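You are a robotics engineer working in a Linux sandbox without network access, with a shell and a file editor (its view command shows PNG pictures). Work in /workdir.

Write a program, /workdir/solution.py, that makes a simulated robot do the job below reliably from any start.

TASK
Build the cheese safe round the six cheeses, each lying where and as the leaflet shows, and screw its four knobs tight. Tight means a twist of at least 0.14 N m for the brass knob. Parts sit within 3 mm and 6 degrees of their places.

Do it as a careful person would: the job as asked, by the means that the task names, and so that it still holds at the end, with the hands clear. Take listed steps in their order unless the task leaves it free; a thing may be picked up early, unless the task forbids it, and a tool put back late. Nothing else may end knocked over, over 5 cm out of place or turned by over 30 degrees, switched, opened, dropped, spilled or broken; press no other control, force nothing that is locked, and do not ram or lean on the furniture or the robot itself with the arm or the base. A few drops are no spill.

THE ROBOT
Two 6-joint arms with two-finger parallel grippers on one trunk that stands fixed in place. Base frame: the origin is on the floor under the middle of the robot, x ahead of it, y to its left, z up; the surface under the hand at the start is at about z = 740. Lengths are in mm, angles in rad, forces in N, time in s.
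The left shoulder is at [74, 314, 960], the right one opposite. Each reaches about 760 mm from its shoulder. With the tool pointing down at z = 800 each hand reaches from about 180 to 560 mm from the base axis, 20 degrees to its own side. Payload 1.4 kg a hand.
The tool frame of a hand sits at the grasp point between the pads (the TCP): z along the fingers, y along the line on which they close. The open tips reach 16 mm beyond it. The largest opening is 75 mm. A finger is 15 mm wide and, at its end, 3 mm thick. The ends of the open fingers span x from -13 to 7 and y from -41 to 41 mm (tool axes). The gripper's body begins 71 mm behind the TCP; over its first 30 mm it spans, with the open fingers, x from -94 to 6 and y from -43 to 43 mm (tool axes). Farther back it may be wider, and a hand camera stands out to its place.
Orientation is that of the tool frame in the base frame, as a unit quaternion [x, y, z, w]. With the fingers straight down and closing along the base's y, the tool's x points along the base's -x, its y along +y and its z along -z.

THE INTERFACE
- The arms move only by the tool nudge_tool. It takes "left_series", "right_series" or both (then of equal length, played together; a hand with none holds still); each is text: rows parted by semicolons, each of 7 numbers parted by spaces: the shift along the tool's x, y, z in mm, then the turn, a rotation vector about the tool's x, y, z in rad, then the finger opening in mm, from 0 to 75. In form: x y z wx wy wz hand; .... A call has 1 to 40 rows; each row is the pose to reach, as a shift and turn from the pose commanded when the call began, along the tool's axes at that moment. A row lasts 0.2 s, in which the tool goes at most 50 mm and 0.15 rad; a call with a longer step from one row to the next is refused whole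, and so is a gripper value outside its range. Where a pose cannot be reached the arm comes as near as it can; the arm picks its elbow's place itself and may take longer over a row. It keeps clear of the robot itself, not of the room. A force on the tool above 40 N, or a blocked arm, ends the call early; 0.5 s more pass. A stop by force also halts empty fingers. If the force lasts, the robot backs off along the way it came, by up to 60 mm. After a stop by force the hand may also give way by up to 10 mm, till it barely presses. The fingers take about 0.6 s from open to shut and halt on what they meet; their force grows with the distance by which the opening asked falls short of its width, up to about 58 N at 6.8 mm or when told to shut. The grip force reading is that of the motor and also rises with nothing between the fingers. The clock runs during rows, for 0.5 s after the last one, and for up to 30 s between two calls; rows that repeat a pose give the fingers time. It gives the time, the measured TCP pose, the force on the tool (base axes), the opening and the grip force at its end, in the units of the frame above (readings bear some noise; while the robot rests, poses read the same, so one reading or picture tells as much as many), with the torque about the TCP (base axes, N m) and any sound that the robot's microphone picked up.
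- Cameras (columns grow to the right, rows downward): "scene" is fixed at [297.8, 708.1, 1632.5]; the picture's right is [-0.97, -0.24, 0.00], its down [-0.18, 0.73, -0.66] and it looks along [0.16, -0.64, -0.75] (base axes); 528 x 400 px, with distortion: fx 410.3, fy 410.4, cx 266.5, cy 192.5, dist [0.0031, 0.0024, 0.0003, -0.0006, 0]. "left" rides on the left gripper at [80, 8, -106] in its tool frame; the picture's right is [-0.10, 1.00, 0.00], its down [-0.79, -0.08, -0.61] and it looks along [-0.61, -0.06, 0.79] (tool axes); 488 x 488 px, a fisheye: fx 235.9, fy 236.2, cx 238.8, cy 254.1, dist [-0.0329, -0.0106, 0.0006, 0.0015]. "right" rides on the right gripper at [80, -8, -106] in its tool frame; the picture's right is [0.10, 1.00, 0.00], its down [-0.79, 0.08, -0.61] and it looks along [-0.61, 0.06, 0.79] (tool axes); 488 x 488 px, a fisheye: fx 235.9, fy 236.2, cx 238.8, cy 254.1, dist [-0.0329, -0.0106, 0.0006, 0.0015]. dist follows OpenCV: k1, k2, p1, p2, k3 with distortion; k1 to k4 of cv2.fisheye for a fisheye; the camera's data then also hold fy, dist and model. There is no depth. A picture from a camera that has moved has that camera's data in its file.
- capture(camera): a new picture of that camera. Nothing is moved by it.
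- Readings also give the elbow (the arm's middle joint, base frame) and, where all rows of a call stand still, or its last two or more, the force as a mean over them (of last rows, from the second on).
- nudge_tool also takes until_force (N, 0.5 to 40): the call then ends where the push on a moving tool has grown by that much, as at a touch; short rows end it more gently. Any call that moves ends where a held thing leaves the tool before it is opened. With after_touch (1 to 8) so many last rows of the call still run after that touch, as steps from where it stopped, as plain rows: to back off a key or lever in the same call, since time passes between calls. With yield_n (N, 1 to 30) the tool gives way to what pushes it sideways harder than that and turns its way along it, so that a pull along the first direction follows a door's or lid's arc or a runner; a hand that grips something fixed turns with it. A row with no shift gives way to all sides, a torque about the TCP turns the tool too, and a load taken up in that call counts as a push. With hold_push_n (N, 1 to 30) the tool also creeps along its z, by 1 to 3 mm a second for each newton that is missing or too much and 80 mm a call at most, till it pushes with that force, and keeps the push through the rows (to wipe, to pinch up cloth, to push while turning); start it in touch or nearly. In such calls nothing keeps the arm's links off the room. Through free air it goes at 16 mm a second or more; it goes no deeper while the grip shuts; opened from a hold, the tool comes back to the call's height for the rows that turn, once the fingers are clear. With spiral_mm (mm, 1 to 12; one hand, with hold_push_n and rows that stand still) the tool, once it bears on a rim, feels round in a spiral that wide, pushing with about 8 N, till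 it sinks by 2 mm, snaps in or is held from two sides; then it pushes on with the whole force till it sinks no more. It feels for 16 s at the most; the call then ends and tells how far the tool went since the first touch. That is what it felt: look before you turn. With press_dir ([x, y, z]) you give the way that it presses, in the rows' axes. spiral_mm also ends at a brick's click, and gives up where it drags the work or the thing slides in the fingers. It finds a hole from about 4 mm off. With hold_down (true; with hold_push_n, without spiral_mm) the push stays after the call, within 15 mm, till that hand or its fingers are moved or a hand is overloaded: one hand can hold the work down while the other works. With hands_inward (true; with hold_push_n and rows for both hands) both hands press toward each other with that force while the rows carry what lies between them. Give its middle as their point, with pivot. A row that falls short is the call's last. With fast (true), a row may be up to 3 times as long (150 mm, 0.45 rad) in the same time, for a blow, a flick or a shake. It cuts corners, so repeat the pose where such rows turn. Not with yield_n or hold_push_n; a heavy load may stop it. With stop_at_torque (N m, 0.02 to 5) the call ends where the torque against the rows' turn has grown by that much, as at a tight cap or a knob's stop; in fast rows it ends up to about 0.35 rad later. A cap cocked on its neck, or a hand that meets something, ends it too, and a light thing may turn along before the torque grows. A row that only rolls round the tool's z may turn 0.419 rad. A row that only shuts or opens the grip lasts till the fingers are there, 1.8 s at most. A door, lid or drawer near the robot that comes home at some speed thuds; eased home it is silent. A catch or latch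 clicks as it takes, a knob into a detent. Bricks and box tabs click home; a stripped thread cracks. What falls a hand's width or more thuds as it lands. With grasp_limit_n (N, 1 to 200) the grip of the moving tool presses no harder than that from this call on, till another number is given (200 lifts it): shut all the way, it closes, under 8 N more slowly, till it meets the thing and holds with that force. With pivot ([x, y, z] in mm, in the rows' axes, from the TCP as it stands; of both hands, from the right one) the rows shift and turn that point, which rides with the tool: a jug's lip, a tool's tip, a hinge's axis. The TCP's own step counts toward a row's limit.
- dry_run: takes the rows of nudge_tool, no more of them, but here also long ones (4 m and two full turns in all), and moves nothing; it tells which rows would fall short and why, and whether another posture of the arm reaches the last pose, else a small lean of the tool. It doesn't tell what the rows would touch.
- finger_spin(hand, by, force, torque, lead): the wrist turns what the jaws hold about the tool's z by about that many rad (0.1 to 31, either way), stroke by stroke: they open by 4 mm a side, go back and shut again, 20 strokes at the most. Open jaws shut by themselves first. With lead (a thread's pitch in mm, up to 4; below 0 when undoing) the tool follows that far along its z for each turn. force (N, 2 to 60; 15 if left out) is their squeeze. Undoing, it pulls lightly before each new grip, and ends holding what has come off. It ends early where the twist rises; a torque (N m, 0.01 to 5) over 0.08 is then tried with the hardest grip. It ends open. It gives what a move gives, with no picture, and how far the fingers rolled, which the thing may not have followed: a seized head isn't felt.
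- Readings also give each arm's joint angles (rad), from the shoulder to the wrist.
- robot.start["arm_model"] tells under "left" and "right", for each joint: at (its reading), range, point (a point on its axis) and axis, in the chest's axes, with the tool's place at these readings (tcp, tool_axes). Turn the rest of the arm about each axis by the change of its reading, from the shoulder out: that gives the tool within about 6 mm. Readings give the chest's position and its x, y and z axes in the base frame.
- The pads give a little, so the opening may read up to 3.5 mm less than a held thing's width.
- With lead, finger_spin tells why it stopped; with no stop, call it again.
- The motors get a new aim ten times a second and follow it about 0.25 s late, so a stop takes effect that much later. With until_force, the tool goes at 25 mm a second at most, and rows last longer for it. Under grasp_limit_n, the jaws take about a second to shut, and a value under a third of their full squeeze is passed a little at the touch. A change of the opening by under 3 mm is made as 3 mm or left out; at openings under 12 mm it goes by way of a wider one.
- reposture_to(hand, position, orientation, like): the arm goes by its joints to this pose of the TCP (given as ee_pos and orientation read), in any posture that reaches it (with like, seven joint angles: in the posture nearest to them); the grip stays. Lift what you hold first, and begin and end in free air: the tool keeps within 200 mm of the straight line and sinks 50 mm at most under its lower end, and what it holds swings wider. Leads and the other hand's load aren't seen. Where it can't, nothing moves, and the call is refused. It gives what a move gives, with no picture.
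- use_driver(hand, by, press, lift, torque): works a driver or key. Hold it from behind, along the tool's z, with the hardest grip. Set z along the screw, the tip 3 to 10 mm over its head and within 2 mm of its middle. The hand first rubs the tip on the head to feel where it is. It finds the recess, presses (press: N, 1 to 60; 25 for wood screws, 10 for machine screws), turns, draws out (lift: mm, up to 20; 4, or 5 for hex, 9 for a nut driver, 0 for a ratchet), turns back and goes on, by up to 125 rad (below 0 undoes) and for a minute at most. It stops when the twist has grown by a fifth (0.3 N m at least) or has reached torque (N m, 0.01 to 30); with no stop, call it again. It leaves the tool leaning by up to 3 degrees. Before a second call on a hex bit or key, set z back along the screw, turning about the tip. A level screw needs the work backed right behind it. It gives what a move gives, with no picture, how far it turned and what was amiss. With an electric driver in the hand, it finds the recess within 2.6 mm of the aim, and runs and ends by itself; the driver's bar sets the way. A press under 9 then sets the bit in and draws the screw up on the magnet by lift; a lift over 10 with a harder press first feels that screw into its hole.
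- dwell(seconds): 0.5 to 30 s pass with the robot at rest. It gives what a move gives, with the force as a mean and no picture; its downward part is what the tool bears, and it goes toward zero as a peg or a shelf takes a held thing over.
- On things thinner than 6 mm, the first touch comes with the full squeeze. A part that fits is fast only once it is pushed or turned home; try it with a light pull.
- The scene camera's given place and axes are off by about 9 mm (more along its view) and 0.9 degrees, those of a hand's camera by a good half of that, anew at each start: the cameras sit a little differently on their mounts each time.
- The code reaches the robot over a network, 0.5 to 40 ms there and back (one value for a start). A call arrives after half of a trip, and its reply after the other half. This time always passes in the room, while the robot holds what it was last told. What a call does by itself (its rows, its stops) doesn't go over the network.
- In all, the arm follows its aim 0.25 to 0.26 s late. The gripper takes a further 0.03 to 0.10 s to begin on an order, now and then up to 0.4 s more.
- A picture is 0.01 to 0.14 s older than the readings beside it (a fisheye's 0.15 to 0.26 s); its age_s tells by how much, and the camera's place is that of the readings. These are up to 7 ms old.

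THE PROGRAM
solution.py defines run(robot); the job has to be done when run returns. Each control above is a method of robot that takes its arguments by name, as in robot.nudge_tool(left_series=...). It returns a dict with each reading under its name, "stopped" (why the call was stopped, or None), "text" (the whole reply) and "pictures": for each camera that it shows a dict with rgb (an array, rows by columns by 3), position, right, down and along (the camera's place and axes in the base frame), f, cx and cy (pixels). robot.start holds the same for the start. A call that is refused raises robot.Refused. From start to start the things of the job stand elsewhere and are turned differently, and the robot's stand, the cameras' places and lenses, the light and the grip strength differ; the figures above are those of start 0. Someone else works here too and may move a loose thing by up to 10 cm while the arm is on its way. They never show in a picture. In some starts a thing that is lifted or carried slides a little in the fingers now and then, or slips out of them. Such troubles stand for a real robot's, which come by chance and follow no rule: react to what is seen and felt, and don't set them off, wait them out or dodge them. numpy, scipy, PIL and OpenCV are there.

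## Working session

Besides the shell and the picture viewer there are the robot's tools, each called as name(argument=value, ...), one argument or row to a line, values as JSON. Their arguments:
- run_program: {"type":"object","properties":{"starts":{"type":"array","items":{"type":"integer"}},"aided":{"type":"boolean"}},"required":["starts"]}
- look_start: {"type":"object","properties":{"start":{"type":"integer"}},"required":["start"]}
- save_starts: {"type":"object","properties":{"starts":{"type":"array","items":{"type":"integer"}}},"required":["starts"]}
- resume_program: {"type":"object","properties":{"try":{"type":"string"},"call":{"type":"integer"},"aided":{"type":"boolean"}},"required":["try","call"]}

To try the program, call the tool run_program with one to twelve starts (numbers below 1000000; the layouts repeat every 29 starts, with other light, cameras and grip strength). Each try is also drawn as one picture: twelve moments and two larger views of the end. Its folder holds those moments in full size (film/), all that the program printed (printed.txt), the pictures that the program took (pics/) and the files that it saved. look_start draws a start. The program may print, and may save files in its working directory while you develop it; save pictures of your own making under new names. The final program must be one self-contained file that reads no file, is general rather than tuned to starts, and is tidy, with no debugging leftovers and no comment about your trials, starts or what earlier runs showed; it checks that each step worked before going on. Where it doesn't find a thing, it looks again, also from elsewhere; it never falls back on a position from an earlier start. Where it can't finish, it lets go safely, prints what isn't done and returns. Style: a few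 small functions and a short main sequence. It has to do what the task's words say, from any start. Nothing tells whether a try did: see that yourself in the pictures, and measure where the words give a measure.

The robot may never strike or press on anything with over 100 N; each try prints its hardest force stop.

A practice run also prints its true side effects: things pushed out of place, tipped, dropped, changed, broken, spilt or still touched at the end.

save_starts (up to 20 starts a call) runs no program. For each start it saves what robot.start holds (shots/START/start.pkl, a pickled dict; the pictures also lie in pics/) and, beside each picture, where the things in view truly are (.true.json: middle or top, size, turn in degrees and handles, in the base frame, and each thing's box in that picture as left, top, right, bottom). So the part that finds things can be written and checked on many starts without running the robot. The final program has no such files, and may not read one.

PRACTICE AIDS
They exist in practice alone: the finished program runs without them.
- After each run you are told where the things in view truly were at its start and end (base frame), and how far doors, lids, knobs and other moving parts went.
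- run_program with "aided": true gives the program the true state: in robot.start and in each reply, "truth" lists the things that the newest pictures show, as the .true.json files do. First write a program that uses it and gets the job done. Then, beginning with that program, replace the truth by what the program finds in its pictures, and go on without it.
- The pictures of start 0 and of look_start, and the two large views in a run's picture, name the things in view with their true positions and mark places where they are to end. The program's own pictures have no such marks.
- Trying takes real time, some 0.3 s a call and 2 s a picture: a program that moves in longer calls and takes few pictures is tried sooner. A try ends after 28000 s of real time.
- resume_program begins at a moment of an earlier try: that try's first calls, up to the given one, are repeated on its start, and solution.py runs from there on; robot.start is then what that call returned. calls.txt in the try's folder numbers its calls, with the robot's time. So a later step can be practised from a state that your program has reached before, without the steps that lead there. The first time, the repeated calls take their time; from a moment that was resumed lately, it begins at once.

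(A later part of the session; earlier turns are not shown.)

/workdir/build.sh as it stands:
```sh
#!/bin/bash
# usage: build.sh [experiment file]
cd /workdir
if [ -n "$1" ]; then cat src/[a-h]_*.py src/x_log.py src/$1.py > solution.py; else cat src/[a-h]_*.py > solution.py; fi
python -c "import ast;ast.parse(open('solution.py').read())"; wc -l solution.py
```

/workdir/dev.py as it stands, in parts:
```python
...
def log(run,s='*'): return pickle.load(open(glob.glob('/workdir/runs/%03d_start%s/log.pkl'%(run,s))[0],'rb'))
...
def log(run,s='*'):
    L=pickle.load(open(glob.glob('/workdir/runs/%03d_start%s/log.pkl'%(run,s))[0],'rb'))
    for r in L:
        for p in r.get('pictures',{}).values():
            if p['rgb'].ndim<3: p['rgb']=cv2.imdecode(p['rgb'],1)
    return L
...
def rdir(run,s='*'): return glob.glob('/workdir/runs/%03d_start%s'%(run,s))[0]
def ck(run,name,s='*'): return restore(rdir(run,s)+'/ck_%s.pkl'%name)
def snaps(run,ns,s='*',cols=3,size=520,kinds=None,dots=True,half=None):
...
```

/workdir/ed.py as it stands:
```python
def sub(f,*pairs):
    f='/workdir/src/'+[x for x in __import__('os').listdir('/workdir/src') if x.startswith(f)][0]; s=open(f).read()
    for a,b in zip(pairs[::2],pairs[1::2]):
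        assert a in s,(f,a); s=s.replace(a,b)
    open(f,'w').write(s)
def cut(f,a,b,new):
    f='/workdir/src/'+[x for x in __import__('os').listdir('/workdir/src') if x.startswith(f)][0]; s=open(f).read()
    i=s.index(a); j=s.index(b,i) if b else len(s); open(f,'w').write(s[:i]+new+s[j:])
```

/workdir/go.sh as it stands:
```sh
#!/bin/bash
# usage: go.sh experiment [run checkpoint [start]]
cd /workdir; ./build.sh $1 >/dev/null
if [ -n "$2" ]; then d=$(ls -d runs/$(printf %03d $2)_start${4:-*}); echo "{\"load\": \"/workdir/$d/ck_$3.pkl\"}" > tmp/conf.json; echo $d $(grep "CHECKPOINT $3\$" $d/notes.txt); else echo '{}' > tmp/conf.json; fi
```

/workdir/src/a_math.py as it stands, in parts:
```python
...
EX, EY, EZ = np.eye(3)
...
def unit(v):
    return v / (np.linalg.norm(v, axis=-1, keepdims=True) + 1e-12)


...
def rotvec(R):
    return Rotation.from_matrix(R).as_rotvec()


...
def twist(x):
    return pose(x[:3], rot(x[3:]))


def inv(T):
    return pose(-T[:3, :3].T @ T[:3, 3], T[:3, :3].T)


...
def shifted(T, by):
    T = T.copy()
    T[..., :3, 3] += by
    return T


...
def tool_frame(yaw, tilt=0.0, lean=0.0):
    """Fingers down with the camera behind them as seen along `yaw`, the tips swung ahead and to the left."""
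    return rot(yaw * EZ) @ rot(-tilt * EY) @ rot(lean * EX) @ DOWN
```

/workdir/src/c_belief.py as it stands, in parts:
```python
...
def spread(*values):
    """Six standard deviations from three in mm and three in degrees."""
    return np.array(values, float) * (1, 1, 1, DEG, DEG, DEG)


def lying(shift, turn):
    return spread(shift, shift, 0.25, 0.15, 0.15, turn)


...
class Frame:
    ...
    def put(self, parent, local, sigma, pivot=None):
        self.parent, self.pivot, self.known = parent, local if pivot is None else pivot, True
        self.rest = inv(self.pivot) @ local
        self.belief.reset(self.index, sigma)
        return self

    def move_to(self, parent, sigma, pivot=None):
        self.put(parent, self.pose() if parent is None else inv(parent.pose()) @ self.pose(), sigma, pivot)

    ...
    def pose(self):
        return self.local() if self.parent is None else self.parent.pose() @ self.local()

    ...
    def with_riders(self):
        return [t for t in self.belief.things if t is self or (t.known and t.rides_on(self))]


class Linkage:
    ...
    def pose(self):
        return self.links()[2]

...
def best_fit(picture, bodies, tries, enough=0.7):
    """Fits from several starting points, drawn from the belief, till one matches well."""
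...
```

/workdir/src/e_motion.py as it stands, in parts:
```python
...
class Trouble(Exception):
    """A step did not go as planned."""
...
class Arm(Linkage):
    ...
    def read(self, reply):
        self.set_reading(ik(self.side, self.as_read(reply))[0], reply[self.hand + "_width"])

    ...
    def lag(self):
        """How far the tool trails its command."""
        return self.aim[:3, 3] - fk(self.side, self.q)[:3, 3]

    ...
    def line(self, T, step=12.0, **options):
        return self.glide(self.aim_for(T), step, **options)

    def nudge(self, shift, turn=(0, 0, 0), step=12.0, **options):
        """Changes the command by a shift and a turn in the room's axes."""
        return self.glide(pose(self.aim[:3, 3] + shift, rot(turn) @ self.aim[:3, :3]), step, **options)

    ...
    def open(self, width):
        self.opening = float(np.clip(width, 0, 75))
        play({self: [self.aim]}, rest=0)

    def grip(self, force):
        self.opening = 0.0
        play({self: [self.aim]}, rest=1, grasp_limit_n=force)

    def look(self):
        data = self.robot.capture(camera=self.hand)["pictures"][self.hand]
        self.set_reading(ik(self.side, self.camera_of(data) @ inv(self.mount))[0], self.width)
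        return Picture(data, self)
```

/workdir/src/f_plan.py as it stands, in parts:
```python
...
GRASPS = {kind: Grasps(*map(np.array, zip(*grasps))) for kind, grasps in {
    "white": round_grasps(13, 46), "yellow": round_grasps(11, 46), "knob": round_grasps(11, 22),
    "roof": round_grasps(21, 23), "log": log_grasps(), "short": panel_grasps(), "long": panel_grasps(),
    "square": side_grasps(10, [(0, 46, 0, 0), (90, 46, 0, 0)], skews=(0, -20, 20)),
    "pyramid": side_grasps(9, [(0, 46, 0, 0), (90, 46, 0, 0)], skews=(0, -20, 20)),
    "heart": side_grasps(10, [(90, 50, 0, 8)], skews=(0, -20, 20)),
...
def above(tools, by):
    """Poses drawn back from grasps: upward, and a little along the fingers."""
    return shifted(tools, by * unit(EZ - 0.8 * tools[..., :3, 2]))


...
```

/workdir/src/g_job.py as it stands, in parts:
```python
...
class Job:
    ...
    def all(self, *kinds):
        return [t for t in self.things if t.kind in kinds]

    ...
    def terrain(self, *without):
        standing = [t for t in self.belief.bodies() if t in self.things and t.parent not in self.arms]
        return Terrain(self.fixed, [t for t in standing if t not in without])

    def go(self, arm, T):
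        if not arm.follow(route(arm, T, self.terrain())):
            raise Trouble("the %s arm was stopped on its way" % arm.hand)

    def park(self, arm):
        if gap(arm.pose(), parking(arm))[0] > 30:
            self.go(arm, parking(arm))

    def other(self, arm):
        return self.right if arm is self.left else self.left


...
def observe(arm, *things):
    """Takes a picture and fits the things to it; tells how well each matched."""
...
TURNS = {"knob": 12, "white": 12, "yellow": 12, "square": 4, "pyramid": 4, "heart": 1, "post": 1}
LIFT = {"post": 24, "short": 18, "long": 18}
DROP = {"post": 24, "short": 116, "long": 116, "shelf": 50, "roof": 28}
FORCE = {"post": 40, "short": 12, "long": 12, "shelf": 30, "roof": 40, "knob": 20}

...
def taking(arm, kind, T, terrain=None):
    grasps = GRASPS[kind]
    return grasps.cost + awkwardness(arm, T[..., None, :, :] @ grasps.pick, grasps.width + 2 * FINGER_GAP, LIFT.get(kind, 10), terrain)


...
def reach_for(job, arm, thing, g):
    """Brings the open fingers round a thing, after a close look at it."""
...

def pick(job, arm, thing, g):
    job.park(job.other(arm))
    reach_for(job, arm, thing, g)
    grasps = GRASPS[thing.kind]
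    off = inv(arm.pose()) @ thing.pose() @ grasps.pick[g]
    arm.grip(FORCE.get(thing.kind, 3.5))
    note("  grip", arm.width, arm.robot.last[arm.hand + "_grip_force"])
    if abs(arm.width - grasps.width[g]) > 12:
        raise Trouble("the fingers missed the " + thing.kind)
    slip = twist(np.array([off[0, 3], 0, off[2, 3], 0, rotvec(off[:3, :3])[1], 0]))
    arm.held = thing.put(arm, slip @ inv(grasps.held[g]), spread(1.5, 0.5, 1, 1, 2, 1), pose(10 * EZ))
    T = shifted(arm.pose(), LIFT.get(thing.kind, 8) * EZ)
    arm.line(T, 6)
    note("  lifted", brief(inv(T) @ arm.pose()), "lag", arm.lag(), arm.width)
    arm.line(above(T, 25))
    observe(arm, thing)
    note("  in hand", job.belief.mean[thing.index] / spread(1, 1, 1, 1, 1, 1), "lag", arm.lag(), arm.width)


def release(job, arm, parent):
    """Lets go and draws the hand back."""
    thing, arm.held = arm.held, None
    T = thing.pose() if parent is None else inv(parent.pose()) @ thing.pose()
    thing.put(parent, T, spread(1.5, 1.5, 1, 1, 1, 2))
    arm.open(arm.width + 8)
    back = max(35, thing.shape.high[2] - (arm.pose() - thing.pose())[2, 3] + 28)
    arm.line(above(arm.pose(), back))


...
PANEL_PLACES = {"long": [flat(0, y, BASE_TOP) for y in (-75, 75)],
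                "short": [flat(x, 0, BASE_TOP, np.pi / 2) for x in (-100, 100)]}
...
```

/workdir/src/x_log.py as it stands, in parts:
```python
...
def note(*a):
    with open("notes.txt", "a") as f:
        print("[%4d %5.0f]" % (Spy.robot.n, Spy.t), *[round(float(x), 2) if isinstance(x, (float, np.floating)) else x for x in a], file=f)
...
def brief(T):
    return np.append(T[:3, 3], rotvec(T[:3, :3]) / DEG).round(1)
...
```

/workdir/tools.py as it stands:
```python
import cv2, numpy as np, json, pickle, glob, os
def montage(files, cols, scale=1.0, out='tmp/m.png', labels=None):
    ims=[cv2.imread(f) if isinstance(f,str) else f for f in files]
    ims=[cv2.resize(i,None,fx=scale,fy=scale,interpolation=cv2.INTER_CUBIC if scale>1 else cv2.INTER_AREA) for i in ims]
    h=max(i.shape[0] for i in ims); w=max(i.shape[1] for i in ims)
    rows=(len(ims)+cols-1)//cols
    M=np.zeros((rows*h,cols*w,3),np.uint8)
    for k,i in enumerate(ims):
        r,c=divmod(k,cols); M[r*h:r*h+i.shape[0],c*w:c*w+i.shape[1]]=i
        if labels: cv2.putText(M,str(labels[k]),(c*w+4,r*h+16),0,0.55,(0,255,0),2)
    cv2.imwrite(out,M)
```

run_program(
  starts=[18,9,25],
  aided=true,
)

```text
start 18: the program ran to its end; ended at 53 s after 27 calls; force stops 0; side effects: none; picture: runs/024_start18/film.png
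truly, at the start (base frame, mm): marble base middle [567.0, -95.0, 752.0], turned 167.0 degrees; grooved post middle [434.0, 371.0, 820.0], turned 120.0 degrees; grooved post middle [459.0, 328.0, 820.0], turned 120.0 degrees; grooved post middle [485.0, 285.0, 820.0], turned 120.0 degrees; grooved post middle [510.0, 241.0, 820.0], turned 120.0 degrees; short gauze panel middle [621.0, 233.0, 800.0], turned -92.0 degrees; short gauze panel middle [659.0, 232.0, 800.0], turned -92.0 degrees; long gauze panel middle [697.0, 230.0, 800.0], turned -92.0 degrees; long gauze panel middle [735.0, 229.0, 800.0], turned -92.0 degrees; slatted shelf middle [371.0, -440.0, 768.0], turned -83.0 degrees; wooden roof middle [578.0, -333.0, 758.0], turned 177.0 degrees; round white cheese middle [390.0, -102.0, 757.0], turned -95.0 degrees; pyramid cheese middle [556.0, 64.0, 759.0], turned 4.0 degrees; round yellow cheese middle [381.0, -307.0, 753.0], turned 8.0 degrees; heart cheese middle [408.0, 62.0, 752.0], turned -1.0 degrees; log cheese middle [372.0, 143.0, 754.0], turned -87.0 degrees
truly, at the end (base frame, mm): marble base middle [567.0, -95.0, 752.0], turned 167.0 degrees; grooved post middle [434.0, 371.0, 820.0], turned 120.0 degrees; grooved post middle [459.0, 328.0, 820.0], turned 120.0 degrees; grooved post middle [485.0, 285.0, 820.0], turned 120.0 degrees; grooved post middle [510.0, 241.0, 820.0], turned 120.0 degrees; short gauze panel middle [621.0, 233.0, 800.0], turned -92.0 degrees; short gauze panel middle [659.0, 232.0, 800.0], turned -92.0 degrees; long gauze panel middle [697.0, 230.0, 800.0], turned -92.0 degrees; long gauze panel middle [735.0, 229.0, 800.0], turned -92.0 degrees; slatted shelf middle [371.0, -440.0, 768.0], turned -83.0 degrees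; wooden roof middle [578.0, -333.0, 758.0], turned 177.0 degrees; round white cheese middle [390.0, -102.0, 757.0], turned -95.0 degrees; pyramid cheese middle [556.0, 64.0, 759.0], turned 4.0 degrees; round yellow cheese middle [381.0, -307.0, 753.0], turned 8.0 degrees; heart cheese middle [408.0, 62.0, 752.0], turned -1.0 degrees; log cheese middle [372.0, 143.0, 754.0], turned -87.0 degrees
~~~~~~~~~^^^^^^^^^^^^
  File "solution.py", line 1500, in experiment
    reach_for(job, arm, thing, g)
    ~~~~~~~~~^^^^^^^^^^^^^^^^^^^^
  File "solution.py", line 1227, in reach_for
    job.go(arm, above(thing.pose() @ grasps.pick[g], back))
    ~~~~~~^^^^^^^^^^^^^^^^^^^^^^^^^^^^^^^^^^^^^^^^^^^^^^^^^
  File "solution.py", line 1102, in go
    if not arm.follow(route(arm, T, self.terrain())):
                      ~~~~~^^^^^^^^^^^^^^^^^^^^^^^^
  File "solution.py", line 1059, in route
    raise Trouble("no free path for the %s arm" % arm.hand)
<run_path>.Trouble: no free path for the left arm

start 9: the program ran to its end; ended at 50 s after 27 calls; force stops 0; side effects: none; picture: runs/024_start9/film.png
truly, at the start (base frame, mm): marble base middle [549.0, -197.0, 752.0], turned -90.0 degrees; grooved post middle [475.0, 151.0, 820.0], turned 93.0 degrees; grooved post middle [478.0, 101.0, 820.0], turned 93.0 degrees; grooved post middle [480.0, 51.0, 820.0], turned 93.0 degrees; grooved post middle [483.0, 1.0, 820.0], turned 93.0 degrees; short gauze panel middle [598.0, 104.0, 800.0], turned -93.0 degrees; short gauze panel middle [636.0, 103.0, 800.0], turned -93.0 degrees; long gauze panel middle [674.0, 101.0, 800.0], turned -93.0 degrees; long gauze panel middle [712.0, 99.0, 800.0], turned -93.0 degrees; slatted shelf middle [411.0, -508.0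, 768.0], turned -105.0 degrees; wooden roof middle [602.0, -458.0, 758.0], turned -93.0 degrees; round white cheese middle [731.0, -90.0, 757.0], turned 62.0 degrees; pyramid cheese middle [329.0, -118.0, 759.0], turned -72.0 degrees; round yellow cheese middle [335.0, -256.0, 753.0], turned 132.0 degrees; heart cheese middle [408.0, -252.0, 752.0], turned -85.0 degrees; log cheese middle [356.0, 46.0, 754.0], turned -93.0 degrees
truly, at the end (base frame, mm): marble base middle [549.0, -197.0, 752.0], turned -90.0 degrees; grooved post middle [475.0, 151.0, 820.0], turned 93.0 degrees; grooved post middle [478.0, 101.0, 820.0], turned 93.0 degrees; grooved post middle [480.0, 51.0, 820.0], turned 93.0 degrees; grooved post middle [483.0, 1.0, 820.0], turned 93.0 degrees; short gauze panel middle [598.0, 104.0, 800.0], turned -93.0 degrees; short gauze panel middle [636.0, 103.0, 800.0], turned -93.0 degrees; long gauze panel middle [674.0, 101.0, 800.0], turned -93.0 degrees; long gauze panel middle [712.0, 99.0, 800.0], turned -93.0 degrees; slatted shelf middle [411.0, -508.0, 768.0], turned -105.0 degrees; wooden roof middle [602.0, -458.0, 758.0], turned -93.0 degrees; round white cheese middle [731.0, -90.0, 757.0], turned 62.0 degrees; pyramid cheese middle [329.0, -118.0, 759.0], turned -72.0 degrees; round yellow cheese middle [335.0, -256.0, 753.0], turned 132.0 degrees; heart cheese middle [408.0, -252.0, 752.0], turned -85.0 degrees; square cheese middle [390.0, 191.0, 752.0], turned 172.0 degrees
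~~~~~~~~~^^^^^^^^^^^^
  File "solution.py", line 1500, in experiment
    reach_for(job, arm, thing, g)
    ~~~~~~~~~^^^^^^^^^^^^^^^^^^^^
  File "solution.py", line 1227, in reach_for
    job.go(arm, above(thing.pose() @ grasps.pick[g], back))
    ~~~~~~^^^^^^^^^^^^^^^^^^^^^^^^^^^^^^^^^^^^^^^^^^^^^^^^^
  File "solution.py", line 1102, in go
    if not arm.follow(route(arm, T, self.terrain())):
                      ~~~~~^^^^^^^^^^^^^^^^^^^^^^^^
  File "solution.py", line 1059, in route
    raise Trouble("no free path for the %s arm" % arm.hand)
<run_path>.Trouble: no free path for the left arm

start 25: the program ran to its end; ended at 113 s after 53 calls; force stops 0; side effects: none; picture: runs/024_start25/film.png
truly, at the start (base frame, mm): marble base middle [652.0, -15.0, 752.0], turned 87.0 degrees; grooved post middle [380.0, 302.0, 820.0], turned 97.0 degrees; grooved post middle [386.0, 253.0, 820.0], turned 97.0 degrees; grooved post middle [392.0, 203.0, 820.0], turned 97.0 degrees; grooved post middle [398.0, 153.0, 820.0], turned 97.0 degrees; short gauze panel middle [516.0, 263.0, 800.0], turned -95.0 degrees; short gauze panel middle [553.0, 260.0, 800.0], turned -95.0 degrees; long gauze panel middle [591.0, 257.0, 800.0], turned -95.0 degrees; long gauze panel middle [629.0, 254.0, 800.0], turned -95.0 degrees; slatted shelf middle [406.0, -490.0, 768.0], turned 95.0 degrees; wooden roof middle [536.0, -258.0, 758.0], turned -3.0 degrees; round white cheese middle [280.0, 151.0, 757.0], turned -131.0 degrees; pyramid cheese middle [342.0, -151.0, 759.0], turned -69.0 degrees; round yellow cheese middle [379.0, 28.0, 753.0], turned -13.0 degrees; heart cheese middle [376.0, -65.0, 752.0], turned -8.0 degrees; log cheese middle [464.0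, -61.0, 754.0], turned 157.0 degrees
truly, at the end (base frame, mm): marble base middle [652.0, -15.0, 752.0], turned 87.0 degrees; grooved post middle [380.0, 302.0, 820.0], turned 97.0 degrees; grooved post middle [386.0, 253.0, 820.0], turned 97.0 degrees; grooved post middle [392.0, 203.0, 820.0], turned 97.0 degrees; grooved post middle [398.0, 153.0, 820.0], turned 97.0 degrees; short gauze panel middle [538.0, 260.0, 800.0], turned -94.0 degrees; short gauze panel middle [576.0, 257.0, 800.0], turned -94.0 degrees; long gauze panel middle [606.0, 255.0, 800.0], turned -94.0 degrees; long gauze panel middle [636.0, 251.0, 807.0], turned -94.0 degrees; slatted shelf middle [406.0, -490.0, 768.0], turned 95.0 degrees; wooden roof middle [536.0, -258.0, 758.0], turned -3.0 degrees; round white cheese middle [280.0, 151.0, 757.0], turned -131.0 degrees; pyramid cheese middle [342.0, -151.0, 759.0], turned -69.0 degrees; round yellow cheese middle [379.0, 28.0, 753.0], turned -13.0 degrees; heart cheese middle [376.0, -65.0, 752.0], turned -8.0 degrees; log cheese middle [464.0, -61.0, 754.0], turned 157.0 degrees
Traceback (most recent call last):
  File "solution.py", line 1488, in run
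    experiment(robot, job)
    ~~~~~~~~~~^^^^^^^^^^^^
  File "solution.py", line 1500, in experiment
    reach_for(job, arm, thing, g)
    ~~~~~~~~~^^^^^^^^^^^^^^^^^^^^
  File "solution.py", line 1234, in reach_for
    raise Trouble("the %s is not where it was" % thing.kind)
<run_path>.Trouble: the long is not where it was
```

```bash
cd /workdir && export OMP_NUM_THREADS=1; sed -n '/CHECKPOINT/,$p' runs/024_start25/notes.txt | head -40;  grep -h "PANEL\|False" runs/024_start{18,9}/notes.txt; cat > z.py <<'EOF'
from dev import *
ims=[]
for s in (18,9):
    job=ck(24,'survey',s); arm=job.left
    thing=max(job.all('long'),key=lambda t:t.pose()[0,3])
    c=taking(arm, thing.kind, thing.pose(), job.terrain(thing)); print(np.isfinite(c).sum(), np.isfinite(taking(arm, thing.kind, thing.pose())).sum())
    m=job.terrain().maps[0]; ims.append(cv2.applyColorMap(np.uint8(np.clip((m-730)*1.4,0,255)),cv2.COLORMAP_JET)[::-2,::-2])
montage(ims,1)
EOF
python z.py
```

```text
[  27    50] CHECKPOINT survey
[  27    50] PANEL [628.  253.6 745.8  -0.5   0.3 -95.1] lean 20 width 11.96
[  29    81]   see left long 0.71/163 finger+ 0.86/65 finger- 0.81/65
[  29    81]   moved [ 0.3  0.6  0.3  0.7 -0.1 -0.1]
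[  33    86]   at grasp [-0.4  0.7 -0.5 -0.2 -0.1  0.1] lag [-0.44 -0.76  0.25]
[  34    87]  grip 12.5 3.9 [ 0.66 -0.56  0.15]
[  35    87]   see left long 0.64/159 panel rack 0.78/150 finger+ 0.77/54 finger- 0.81/65
[  36    90]  lifted 7.8 [ 1.12 -1.54  0.35]
[  38    94]  force 3.5 7.8 7.1
[  39    94]   see left long 0.39/152 finger+ 0.82/53 finger- 0.68/57
[  39    94]    in hand [ -0.7  -3.3  -1.2 -17.7   0.5   4.7] world [629.7 252.2 765.9   0.2  -2.3 -93.6]
[  41    98]  force 12 7.8 10.6
[  42    98]   see left long 0.46/145 finger+ 0.78/55 finger- 0.69/55
[  42    98]    in hand [ -1.2  -2.   -1.5 -17.4   0.7   4.1] world [629.6 252.  765.9   0.4  -2.8 -94.2]
[  44   103]  force 25 7.5 20.9
[  45   103]   see left long 0.54/172 finger+ 0.75/57 finger- 0.72/50
[  45   103]    in hand [ -1.2  -1.1  -1.  -18.8  -0.7   3.3] world [627.4 255.5 768.    0.8  -0.6 -95. ]
[  49   108]  back [-0.33  0.16 -7.57] 7.5
[  51   111] PANEL [589.9 256.5 745.6  -0.7   0.4 -95.1] lean 15 width 11.09
[  53   113]   see left long 0.36/119 finger+ 0.72/65 finger- 0.73/65
[  53   113]   moved [ 0.1  0.4 -0.2 -0.2 -0.  -0. ]
[  53   113] Traceback (most recent call last):
  File "solution.py", line 1488, in run
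    experiment(robot, job)
    ~~~~~~~~~~^^^^^^^^^^^^
  File "solution.py", line 1500, in experiment
    reach_for(job, arm, thing, g)
    ~~~~~~~~~^^^^^^^^^^^^^^^^^^^^
  File "solution.py", line 1234, in reach_for
    raise Trouble("the %s is not where it was" % thing.kind)
<run_path>.Trouble: the long is not where it was

[  53   113] real time 140.84 cpu 26.61
[  27    53] PANEL [728.6 232.2 747.    0.3  -0.6 -91.3] lean -50 width 15.1
[  27    50] PANEL [704.4 100.4 744.4  -0.7   0.9 -92.4] lean -50 width 15.1
0 37
0 29
```

View /workdir/tmp/m.png

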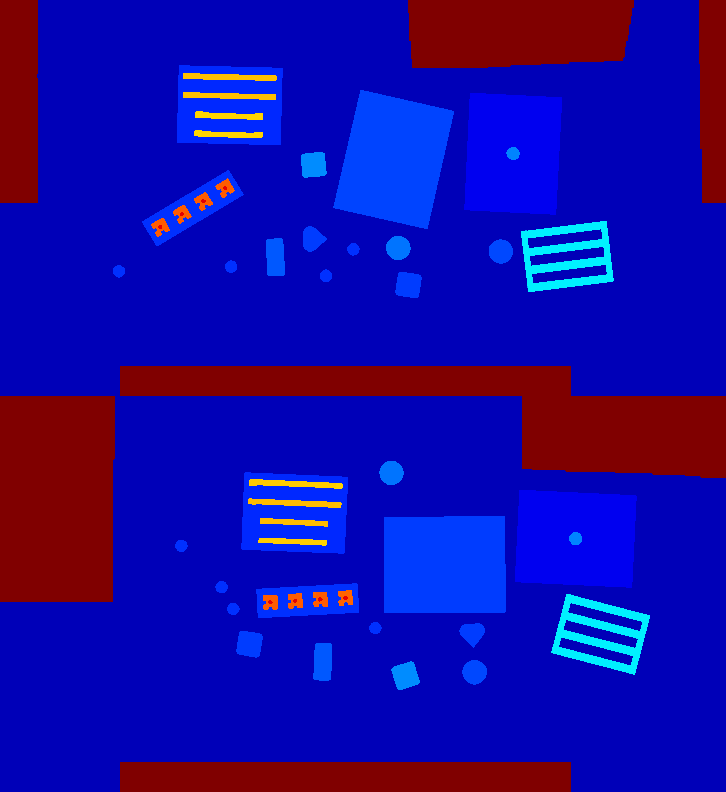

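```bash
cd /workdir && export OMP_NUM_THREADS=1; ls runs/024_start9/pics | head -30; ls tmp | head -50; python - <<'EOF'
from dev import *
fs=sorted(glob.glob('runs/024_start9/pics/*right.png'))[1:3]+sorted(glob.glob('runs/024_start18/pics/*right.png'))[1:3]
montage([cv2.imread(f)[::-1,::-1].copy() for f in fs],4,0.8)
EOF
```

```text
000_left.json
000_left.png
000_right.json
000_right.png
000_scene.json
000_scene.png
004_right.json
004_right.png
006_right.json
006_right.png
009_right.json
009_right.png
011_right.json
011_right.png
013_right.json
013_right.png
016_right.json
016_right.png
020_left.json
020_left.png
022_left.json
022_left.png
025_left.json
025_left.png
027_left.json
027_left.png
029_left.json
029_left.png
032_left.json
032_left.png
a.png
a.txt
b.png
b.txt
cams.pkl
conf.json
det14.pkl
det21.pkl
det3.pkl
det9.pkl
ims.pkl
m.png
m2.png
mask0.pkl
mask14.pkl
mask17.pkl
mask9.pkl
o1
o2
paint.pkl
```

View /workdir/tmp/m.png

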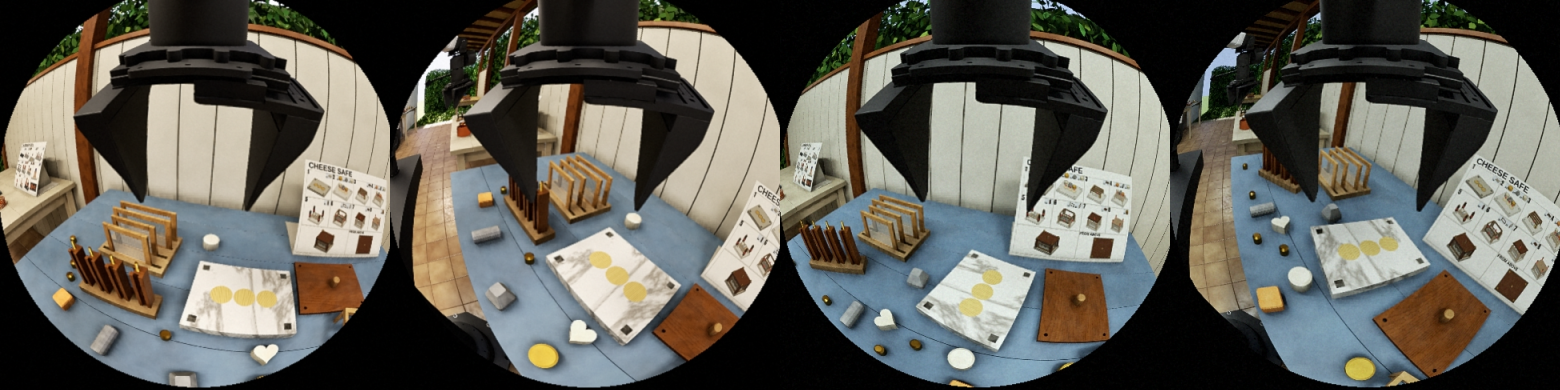

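```bash
cd /workdir && export OMP_NUM_THREADS=1; python - <<'EOF'
from dev import *
fs=[f for r in ('004_start2','005_start2','006_start4','010_start5','014_start5') for f in sorted(glob.glob('runs/%s/pics/*.png'%r)) if '000_' not in f]
print(len(fs))
def white(f):
    im=cv2.imread(f); 
    if im.shape[0]!=488: return 0
    g=im.astype(int); m=(g.min(2)>170)&(g.max(2)-g.min(2)<14); e=cv2.Canny(im,100,200)>0
    return (cv2.dilate(np.uint8(m),np.ones((5,5)))&e).sum()
fs=sorted(fs,key=white)[::-1][:6]; print(fs)
montage([cv2.imread(f)[::-1,::-1].copy() for f in fs],3,1.0)
EOF
```

```text
55
['runs/004_start2/pics/004_right.png', 'runs/004_start2/pics/007_right.png', 'runs/004_start2/pics/009_right.png', 'runs/006_start4/pics/051_right.png', 'runs/005_start2/pics/006_right.png', 'runs/006_start4/pics/100_right.png']
```

View /workdir/tmp/m.png

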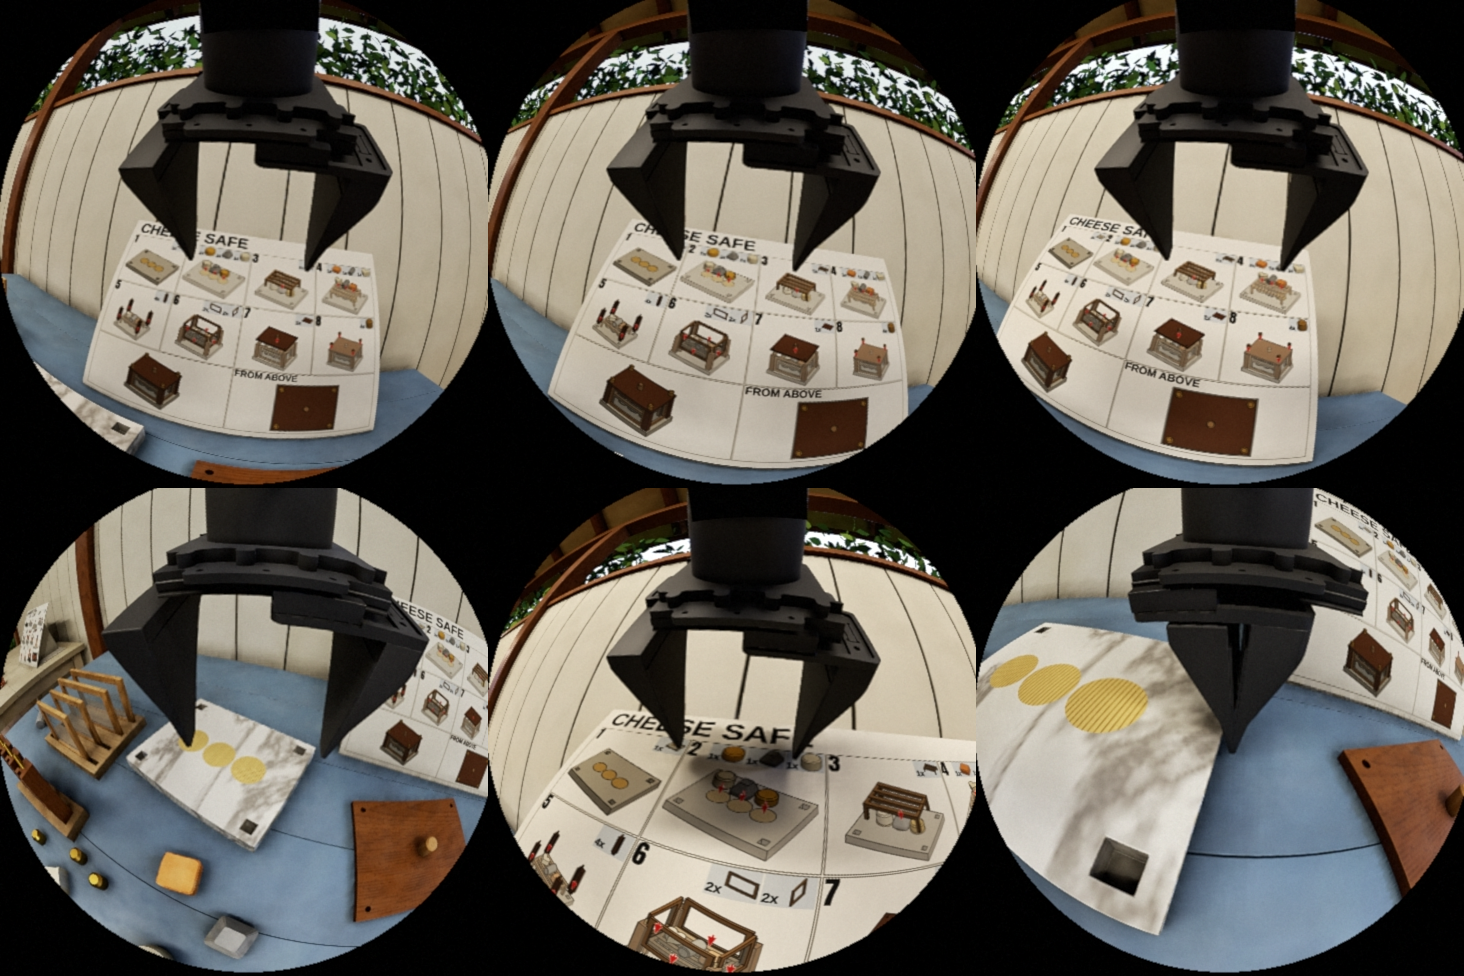

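```bash
cd /workdir && export OMP_NUM_THREADS=1; python - <<'EOF'
from ed import *
cut('g_','def pick(','def release(','''def pick(job, arm, thing, g):
    job.park(job.other(arm))
    reach_for(job, arm, thing, g)
    grasps, force, before = GRASPS[thing.kind], FORCE.get(thing.kind, GENTLE), thing.pose()
    off = inv(arm.pose()) @ before @ grasps.pick[g]
    arm.grip(GENTLE if thing.kind in PANEL_PLACES else force)
    note("  grip", arm.width, arm.robot.last[arm.hand + "_grip_force"])
    if abs(arm.width - grasps.width[g]) > 12:
        raise Trouble("the fingers missed the " + thing.kind)
    slip = twist(np.array([off[0, 3], 0, off[2, 3], 0, rotvec(off[:3, :3])[1], 0]))
    arm.held = thing.put(arm, slip @ inv(grasps.held[g]), spread(1.5, 0.5, 1.5, 1, 2, 1), pose(10 * EZ))
    T, swing = shifted(arm.pose(), LIFT.get(thing.kind, 8) * EZ), (thing.pose() - before)[:3, 3] * (1, 1, 0)
    arm.line(shifted(T, -unit(swing) * min(np.linalg.norm(swing), 22)), 6)
    note("  lifted", swing, "lag", arm.lag(), arm.width)
    arm.line(above(shifted(T, -swing), 25), grasp_limit_n=force)
    observe(arm, thing)
    note("  in hand", job.belief.mean[thing.index] / spread(1, 1, 1, 1, 1, 1), "lag", arm.lag(), arm.width, arm.robot.last[arm.hand + "_grip_force"])


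''')
sub('g_','FORCE = {"post": 40, "short": 12, "long": 12,','GENTLE = 3.5\nFORCE = {"post": 40, "short": 20, "long": 20,')
EOF
cat > src/x3.py <<'EOF'
def experiment(robot, job):
    arm = job.left
    for k, thing in enumerate(sorted(job.all("short", "long"), key=lambda t: t.pose()[0, 3])):
        G = GRASPS[thing.kind]; c = taking(arm, thing.kind, thing.pose(), job.terrain(thing)); g = c.argmin()
        note("PANEL", brief(thing.pose()), "lean", g % 21 * 5 - 50, "width", G.width[g], c[g])
        rack = thing.parent
        rack.move_to(None, lying(2, 1)); before = rack.pose()
        pick(job, arm, thing, g)
        observe(arm, thing, *rack.with_riders()); note("  rack", brief(inv(before) @ rack.pose()))
        job.go(arm, pose((380, 560, 900), tool_frame(0.3, 0.2))); arm.open(30); arm.held = None; thing.known = False
EOF
./go.sh x3 24 survey 18
```

```text
runs/024_start18 [ 27 53] CHECKPOINT survey
```

resume_program(
  try="024_start18",
  call=27,
  aided=true,
)

```text
start 18: the program ran to its end; ended at 69 s after 10 calls; force stops 0; side effects: safe panel is still touched; picture: runs/025_start18/film.png
truly, at the start (base frame, mm): marble base middle [567.0, -95.0, 752.0], turned 167.0 degrees; grooved post middle [434.0, 371.0, 820.0], turned 120.0 degrees; grooved post middle [459.0, 328.0, 820.0], turned 120.0 degrees; grooved post middle [485.0, 285.0, 820.0], turned 120.0 degrees; grooved post middle [510.0, 241.0, 820.0], turned 120.0 degrees; short gauze panel middle [621.0, 233.0, 800.0], turned -92.0 degrees; short gauze panel middle [659.0, 232.0, 800.0], turned -92.0 degrees; long gauze panel middle [697.0, 230.0, 800.0], turned -92.0 degrees; long gauze panel middle [735.0, 229.0, 800.0], turned -92.0 degrees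; slatted shelf middle [371.0, -440.0, 768.0], turned -83.0 degrees; wooden roof middle [578.0, -333.0, 758.0], turned 177.0 degrees; round white cheese middle [390.0, -102.0, 757.0], turned -95.0 degrees; pyramid cheese middle [556.0, 64.0, 759.0], turned 4.0 degrees; round yellow cheese middle [381.0, -307.0, 753.0], turned 8.0 degrees; heart cheese middle [408.0, 62.0, 752.0], turned -1.0 degrees; log cheese middle [372.0, 143.0, 754.0], turned -87.0 degrees
truly, at the end (base frame, mm): marble base middle [567.0, -95.0, 752.0], turned 167.0 degrees; grooved post middle [434.0, 371.0, 820.0], turned 120.0 degrees; grooved post middle [459.0, 328.0, 820.0], turned 120.0 degrees; grooved post middle [485.0, 285.0, 820.0], turned 120.0 degrees; grooved post middle [510.0, 241.0, 820.0], turned 120.0 degrees; short gauze panel middle [589.0, 234.0, 834.0], turned -91.0 degrees; short gauze panel middle [630.0, 226.0, 822.0], turned -90.0 degrees; long gauze panel middle [667.0, 226.0, 825.0], turned -90.0 degrees; long gauze panel middle [705.0, 226.0, 829.0], turned -90.0 degrees; slatted shelf middle [371.0, -440.0, 768.0], turned -83.0 degrees; wooden roof middle [578.0, -333.0, 758.0], turned 177.0 degrees; round white cheese middle [390.0, -102.0, 757.0], turned -95.0 degrees; pyramid cheese middle [556.0, 64.0, 759.0], turned 4.0 degrees; round yellow cheese middle [381.0, -307.0, 753.0], turned 8.0 degrees; heart cheese middle [408.0, 62.0, 752.0], turned -1.0 degrees; log cheese middle [372.0, 143.0, 754.0], turned -87.0 degrees
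aceback (most recent call last):
  File "solution.py", line 1489, in run
    experiment(robot, job)
    ~~~~~~~~~~^^^^^^^^^^^^
  File "solution.py", line 1501, in experiment
    pick(job, arm, thing, g)
    ~~~~^^^^^^^^^^^^^^^^^^^^
  File "solution.py", line 1258, in pick
    note("  in hand", job.belief.mean[thing.index] / spread(1, 1, 1, 1, 1, 1), "lag", arm.lag(), arm.width, arm.robot.last[arm.hand + "_grip_force"])
                                                                                                            ~~~~~~~~~~~~~~^^^^^^^^^^^^^^^^^^^^^^^^^^
KeyError: 'left_grip_force'
```

```bash
cd /workdir && export OMP_NUM_THREADS=1; head -12 runs/025_start18/notes.txt; python -c "
from dev import *
import glob
ns=[int(f[-8:-4]) for f in sorted(glob.glob(rdir(25)+'/snaps/*'))]
snaps(25,ns,cols=2,size=620,half=200)
for r in log(25):
    if 'left_width' in r: print(r['n'],r['left_ee_pos'],r['left_wrist_force'],r['left_width'],r['left_grip_force'],r['stopped'])"
```

```text
[  27     0] PANEL [614.5 235.  743.6   0.5  -0.9 -91.6] lean 15 width 11.09 1.63
[  29    58]   see left short 0.76/88 finger+ 0.85/65 finger- 0.88/65
[  29    58]   moved [ 3.6  0.5  0.1 -0.8 -0.   0.3]
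[  33    64]   at grasp [ 0.7 -1.   1.1 -0.1 -0.1 -0.1] lag [ 0.36 -0.68  1.94]
[  34    65]   grip 11.9 5.0
[  35    67]   lifted [24.21 -0.06  0.  ] lag [ 9.73 -1.4   5.82] 7.3
[  37    69]   see left short 0.55/106 finger+ 0.70/65 finger- 0.77/53
[  37    69] Traceback (most recent call last):
  File "solution.py", line 1489, in run
    experiment(robot, job)
    ~~~~~~~~~~^^^^^^^^^^^^
  File "solution.py", line 1501, in experiment
28 [613.3, 246.4, 885.9] [-1.0, -0.3, -0.5] 21.0 0.0 None
30 [620.3, 235.5, 854.7] [-1.0, -0.7, -0.8] 21.0 0.1 None
31 [620.3, 235.3, 852.5] [1.6, -0.3, 0.7] 21.0 0.1 None
32 [620.3, 235.2, 852.3] [1.1, -0.2, -0.1] 21.0 0.1 None
33 [619.6, 235.6, 851.8] [2.0, -0.4, 0.3] 21.0 0.0 None
34 [618.6, 235.4, 852.2] [0.5, 1.1, 0.9] 11.9 5.0 None
35 [586.4, 236.7, 863.9] [2.3, 0.4, -2.4] 7.3 25.8 None
36 [581.4, 239.0, 886.7] [0.3, 0.5, -3.6] 7.3 26.0 None
```

View /workdir/tmp/m.png

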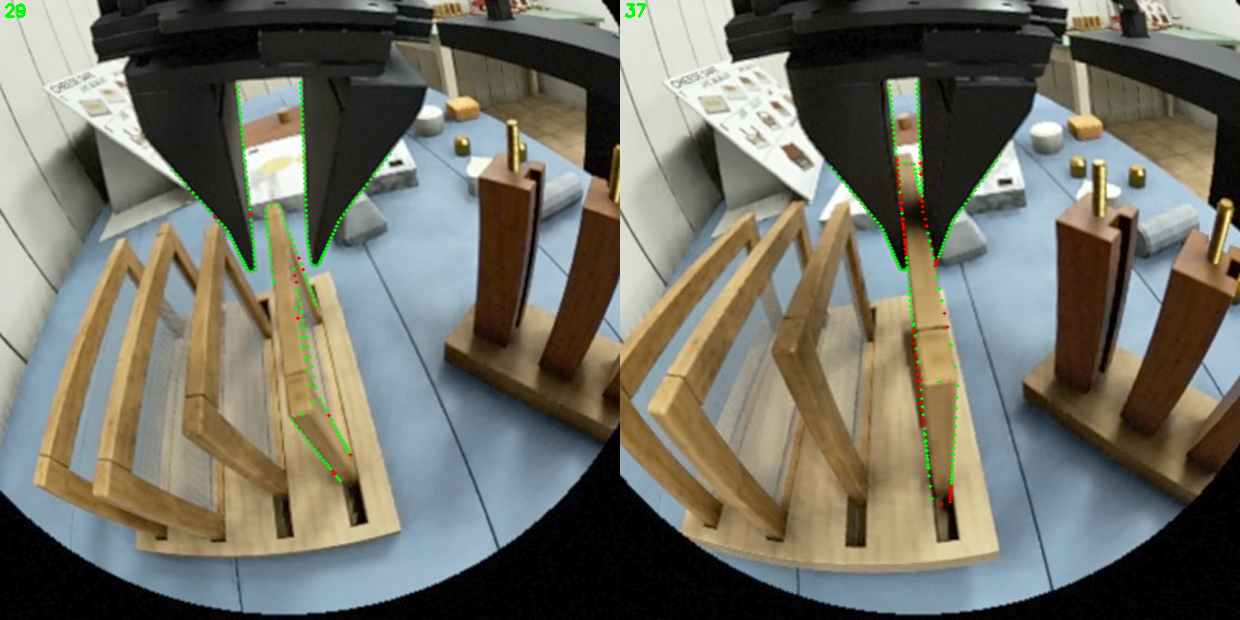

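```bash
cd /workdir && export OMP_NUM_THREADS=1; python - <<'EOF'
from ed import *
sub('g_','''    arm.line(shifted(T, -unit(swing) * min(np.linalg.norm(swing), 22)), 6)
    note("  lifted", swing, "lag", arm.lag(), arm.width)
    arm.line(above(shifted(T, -swing), 25), grasp_limit_n=force)
    observe(arm, thing)
    note("  in hand", job.belief.mean[thing.index] / spread(1, 1, 1, 1, 1, 1), "lag", arm.lag(), arm.width, arm.robot.last[arm.hand + "_grip_force"])
''','''    arm.line(T, 6)
    note("  lifted", swing, "lag", arm.lag(), arm.width, arm.robot.last[arm.hand + "_grip_force"])
    arm.line(above(shifted(T, -swing), 25), grasp_limit_n=force)
    note("  lifted", arm.width, arm.robot.last[arm.hand + "_grip_force"])
    observe(arm, thing)
    note("  in hand", job.belief.mean[thing.index] / spread(1, 1, 1, 1, 1, 1), "lag", arm.lag(), arm.width)
''','"short": 18, "long": 18}','"short": 21, "long": 21}')
EOF
./go.sh x3 24 survey 18
```

```text
runs/024_start18 [ 27 53] CHECKPOINT survey
```

resume_program(
  try="024_start18",
  call=27,
  aided=true,
)

```text
start 18: the program ran to its end; ended at 79 s after 14 calls; force stops 0; side effects: none; picture: runs/026_start18/film.png
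truly, at the start (base frame, mm): marble base middle [567.0, -95.0, 752.0], turned 167.0 degrees; grooved post middle [434.0, 371.0, 820.0], turned 120.0 degrees; grooved post middle [459.0, 328.0, 820.0], turned 120.0 degrees; grooved post middle [485.0, 285.0, 820.0], turned 120.0 degrees; grooved post middle [510.0, 241.0, 820.0], turned 120.0 degrees; short gauze panel middle [621.0, 233.0, 800.0], turned -92.0 degrees; short gauze panel middle [659.0, 232.0, 800.0], turned -92.0 degrees; long gauze panel middle [697.0, 230.0, 800.0], turned -92.0 degrees; long gauze panel middle [735.0, 229.0, 800.0], turned -92.0 degrees; slatted shelf middle [371.0, -440.0, 768.0], turned -83.0 degrees; wooden roof middle [578.0, -333.0, 758.0], turned 177.0 degrees; round white cheese middle [390.0, -102.0, 757.0], turned -95.0 degrees; pyramid cheese middle [556.0, 64.0, 759.0], turned 4.0 degrees; round yellow cheese middle [381.0, -307.0, 753.0], turned 8.0 degrees; heart cheese middle [408.0, 62.0, 752.0], turned -1.0 degrees; log cheese middle [372.0, 143.0, 754.0], turned -87.0 degrees
truly, at the end (base frame, mm): marble base middle [567.0, -95.0, 752.0], turned 167.0 degrees; grooved post middle [434.0, 371.0, 820.0], turned 120.0 degrees; grooved post middle [459.0, 328.0, 820.0], turned 120.0 degrees; grooved post middle [485.0, 285.0, 820.0], turned 120.0 degrees; grooved post middle [510.0, 241.0, 820.0], turned 120.0 degrees; short gauze panel middle [364.0, 550.0, 794.0], turned 20.0 degrees; short gauze panel middle [678.0, 231.0, 800.0], turned -91.0 degrees; long gauze panel middle [716.0, 230.0, 800.0], turned -91.0 degrees; long gauze panel middle [754.0, 229.0, 800.0], turned -91.0 degrees; slatted shelf middle [371.0, -440.0, 768.0], turned -83.0 degrees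; wooden roof middle [578.0, -333.0, 758.0], turned 177.0 degrees; round white cheese middle [390.0, -102.0, 757.0], turned -95.0 degrees; pyramid cheese middle [556.0, 64.0, 759.0], turned 4.0 degrees; round yellow cheese middle [381.0, -307.0, 753.0], turned 8.0 degrees; heart cheese middle [408.0, 62.0, 752.0], turned -1.0 degrees; log cheese middle [372.0, 143.0, 754.0], turned -87.0 degrees
Traceback (most recent call last):
  File "solution.py", line 1490, in run
    experiment(robot, job)
    ~~~~~~~~~~^^^^^^^^^^^^
  File "solution.py", line 1502, in experiment
    pick(job, arm, thing, g)
    ~~~~^^^^^^^^^^^^^^^^^^^^
  File "solution.py", line 1244, in pick
    reach_for(job, arm, thing, g)
    ~~~~~~~~~^^^^^^^^^^^^^^^^^^^^
  File "solution.py", line 1235, in reach_for
    raise Trouble("the %s is not where it was" % thing.kind)
<run_path>.Trouble: the short is not where it was
```

```bash
cd /workdir && export OMP_NUM_THREADS=1; head -52 runs/026_start18/notes.txt | cut -c1-170
```

```text
[  27     0] PANEL [614.5 235.  743.6   0.5  -0.9 -91.6] lean 15 width 11.09 1.63
[  29    58]   see left short 0.76/88 finger+ 0.85/65 finger- 0.88/65
[  29    58]   moved [ 3.6  0.5  0.1 -0.8 -0.   0.3]
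[  32    62]   at grasp [-0.  -0.3  0.   0.3 -0.1 -0.3] lag [ 0.47 -0.42  0.92]
[  33    64]   grip 11.9 4.9
[  34    66]   lifted [26.41 -0.99  0.  ] lag [-0.05 -0.58  0.58] 7.7 6.1
[  35    68]   lifted 7.3 39.5
[  36    68]   see left short 0.74/100 finger+ 0.87/55 finger- 0.81/53
[  36    68]   in hand [ 0.11 -0.16  1.43  0.44 -0.95 -0.44] lag [ 2.63 -1.18  2.46] 7.3
[  37    68]   see left short 0.73/99 panel rack 0.33/142 long 0.26/97 short 0.15/98 long 0.41/93 finger+ 0.82/64 finger- 0.80/53
[  37    68]   rack [ 2.6 -0.2  0.2 -0.1  0.2  0.3]
[  39    74] PANEL [652.  230.4 744.5   0.8  -0.5 -91. ] lean 25 width 12.74 1.89
[  41    79]   see left short 0.22/116 finger+ 0.79/65 finger- 0.85/65
[  41    79]   moved [ 0.5 -0.5  0.1  0.2 -0.1 -0.2]
[  41    79] Traceback (most recent call last):
  File "solution.py", line 1490, in run
    experiment(robot, job)
    ~~~~~~~~~~^^^^^^^^^^^^
  File "solution.py", line 1502, in experiment
    pick(job, arm, thing, g)
    ~~~~^^^^^^^^^^^^^^^^^^^^
  File "solution.py", line 1244, in pick
    reach_for(job, arm, thing, g)
    ~~~~~~~~~^^^^^^^^^^^^^^^^^^^^
  File "solution.py", line 1235, in reach_for
    raise Trouble("the %s is not where it was" % thing.kind)
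<run_path>.Trouble: the short is not where it was

[  41    79] real time 34.21 cpu 1.24
```

```bash
cd /workdir && export OMP_NUM_THREADS=1; cat > src/x3.py <<'EOF'
def panels(robot):
    t = robot.capture(camera="left")["truth"]
    t = t["things"] if isinstance(t, dict) else t
    return sorted([(round(x["centre"][0]), round(x["centre"][2])) for x in t if "panel" in x["name"]])
def experiment(robot, job):
    arm = job.left
    for k, thing in enumerate(sorted(job.all("short", "long"), key=lambda t: t.pose()[0, 3])):
        G = GRASPS[thing.kind]; c = taking(arm, thing.kind, thing.pose(), job.terrain(thing)); g = c.argmin()
        note("PANEL", brief(thing.pose()), "lean", g % 21 * 5 - 50, "width", G.width[g], c[g])
        rack = thing.parent
        reach_for(job, arm, thing, g); note(panels(robot))
        arm.grip([1.5, 1.5, 2.5, 2.5][k]); note(" grip", arm.width, robot.last["left_grip_force"], panels(robot))
        arm.read(robot.dwell(seconds=2)); note(" dwell", arm.width, robot.last["left_grip_force"], panels(robot))
        for n in range(5):
            arm.nudge(4.5 * EZ); note(" up", arm.width, robot.last["left_grip_force"], arm.lag(), panels(robot))
        arm.held = thing.put(arm, inv(G.held[g]), spread(1.5, 0.5, 1.5, 1, 2, 1), pose(10 * EZ))
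        arm.nudge((-30, 0, 25)); arm.grip(20); note(" out", arm.width, robot.last["left_grip_force"], arm.lag(), panels(robot))
        rack.move_to(None, lying(12, 2)); p = arm.look(); note(best_fit(p, rack.with_riders() + [thing] + arm.parts, 6), brief(rack.pose()))
        job.go(arm, pose((380 + 40 * k, 560, 870), tool_frame(0.3, 0.2))); arm.open(30); arm.held = None; thing.known = False
EOF
./go.sh x3 24 survey 18
```

```text
runs/024_start18 [ 27 53] CHECKPOINT survey
```

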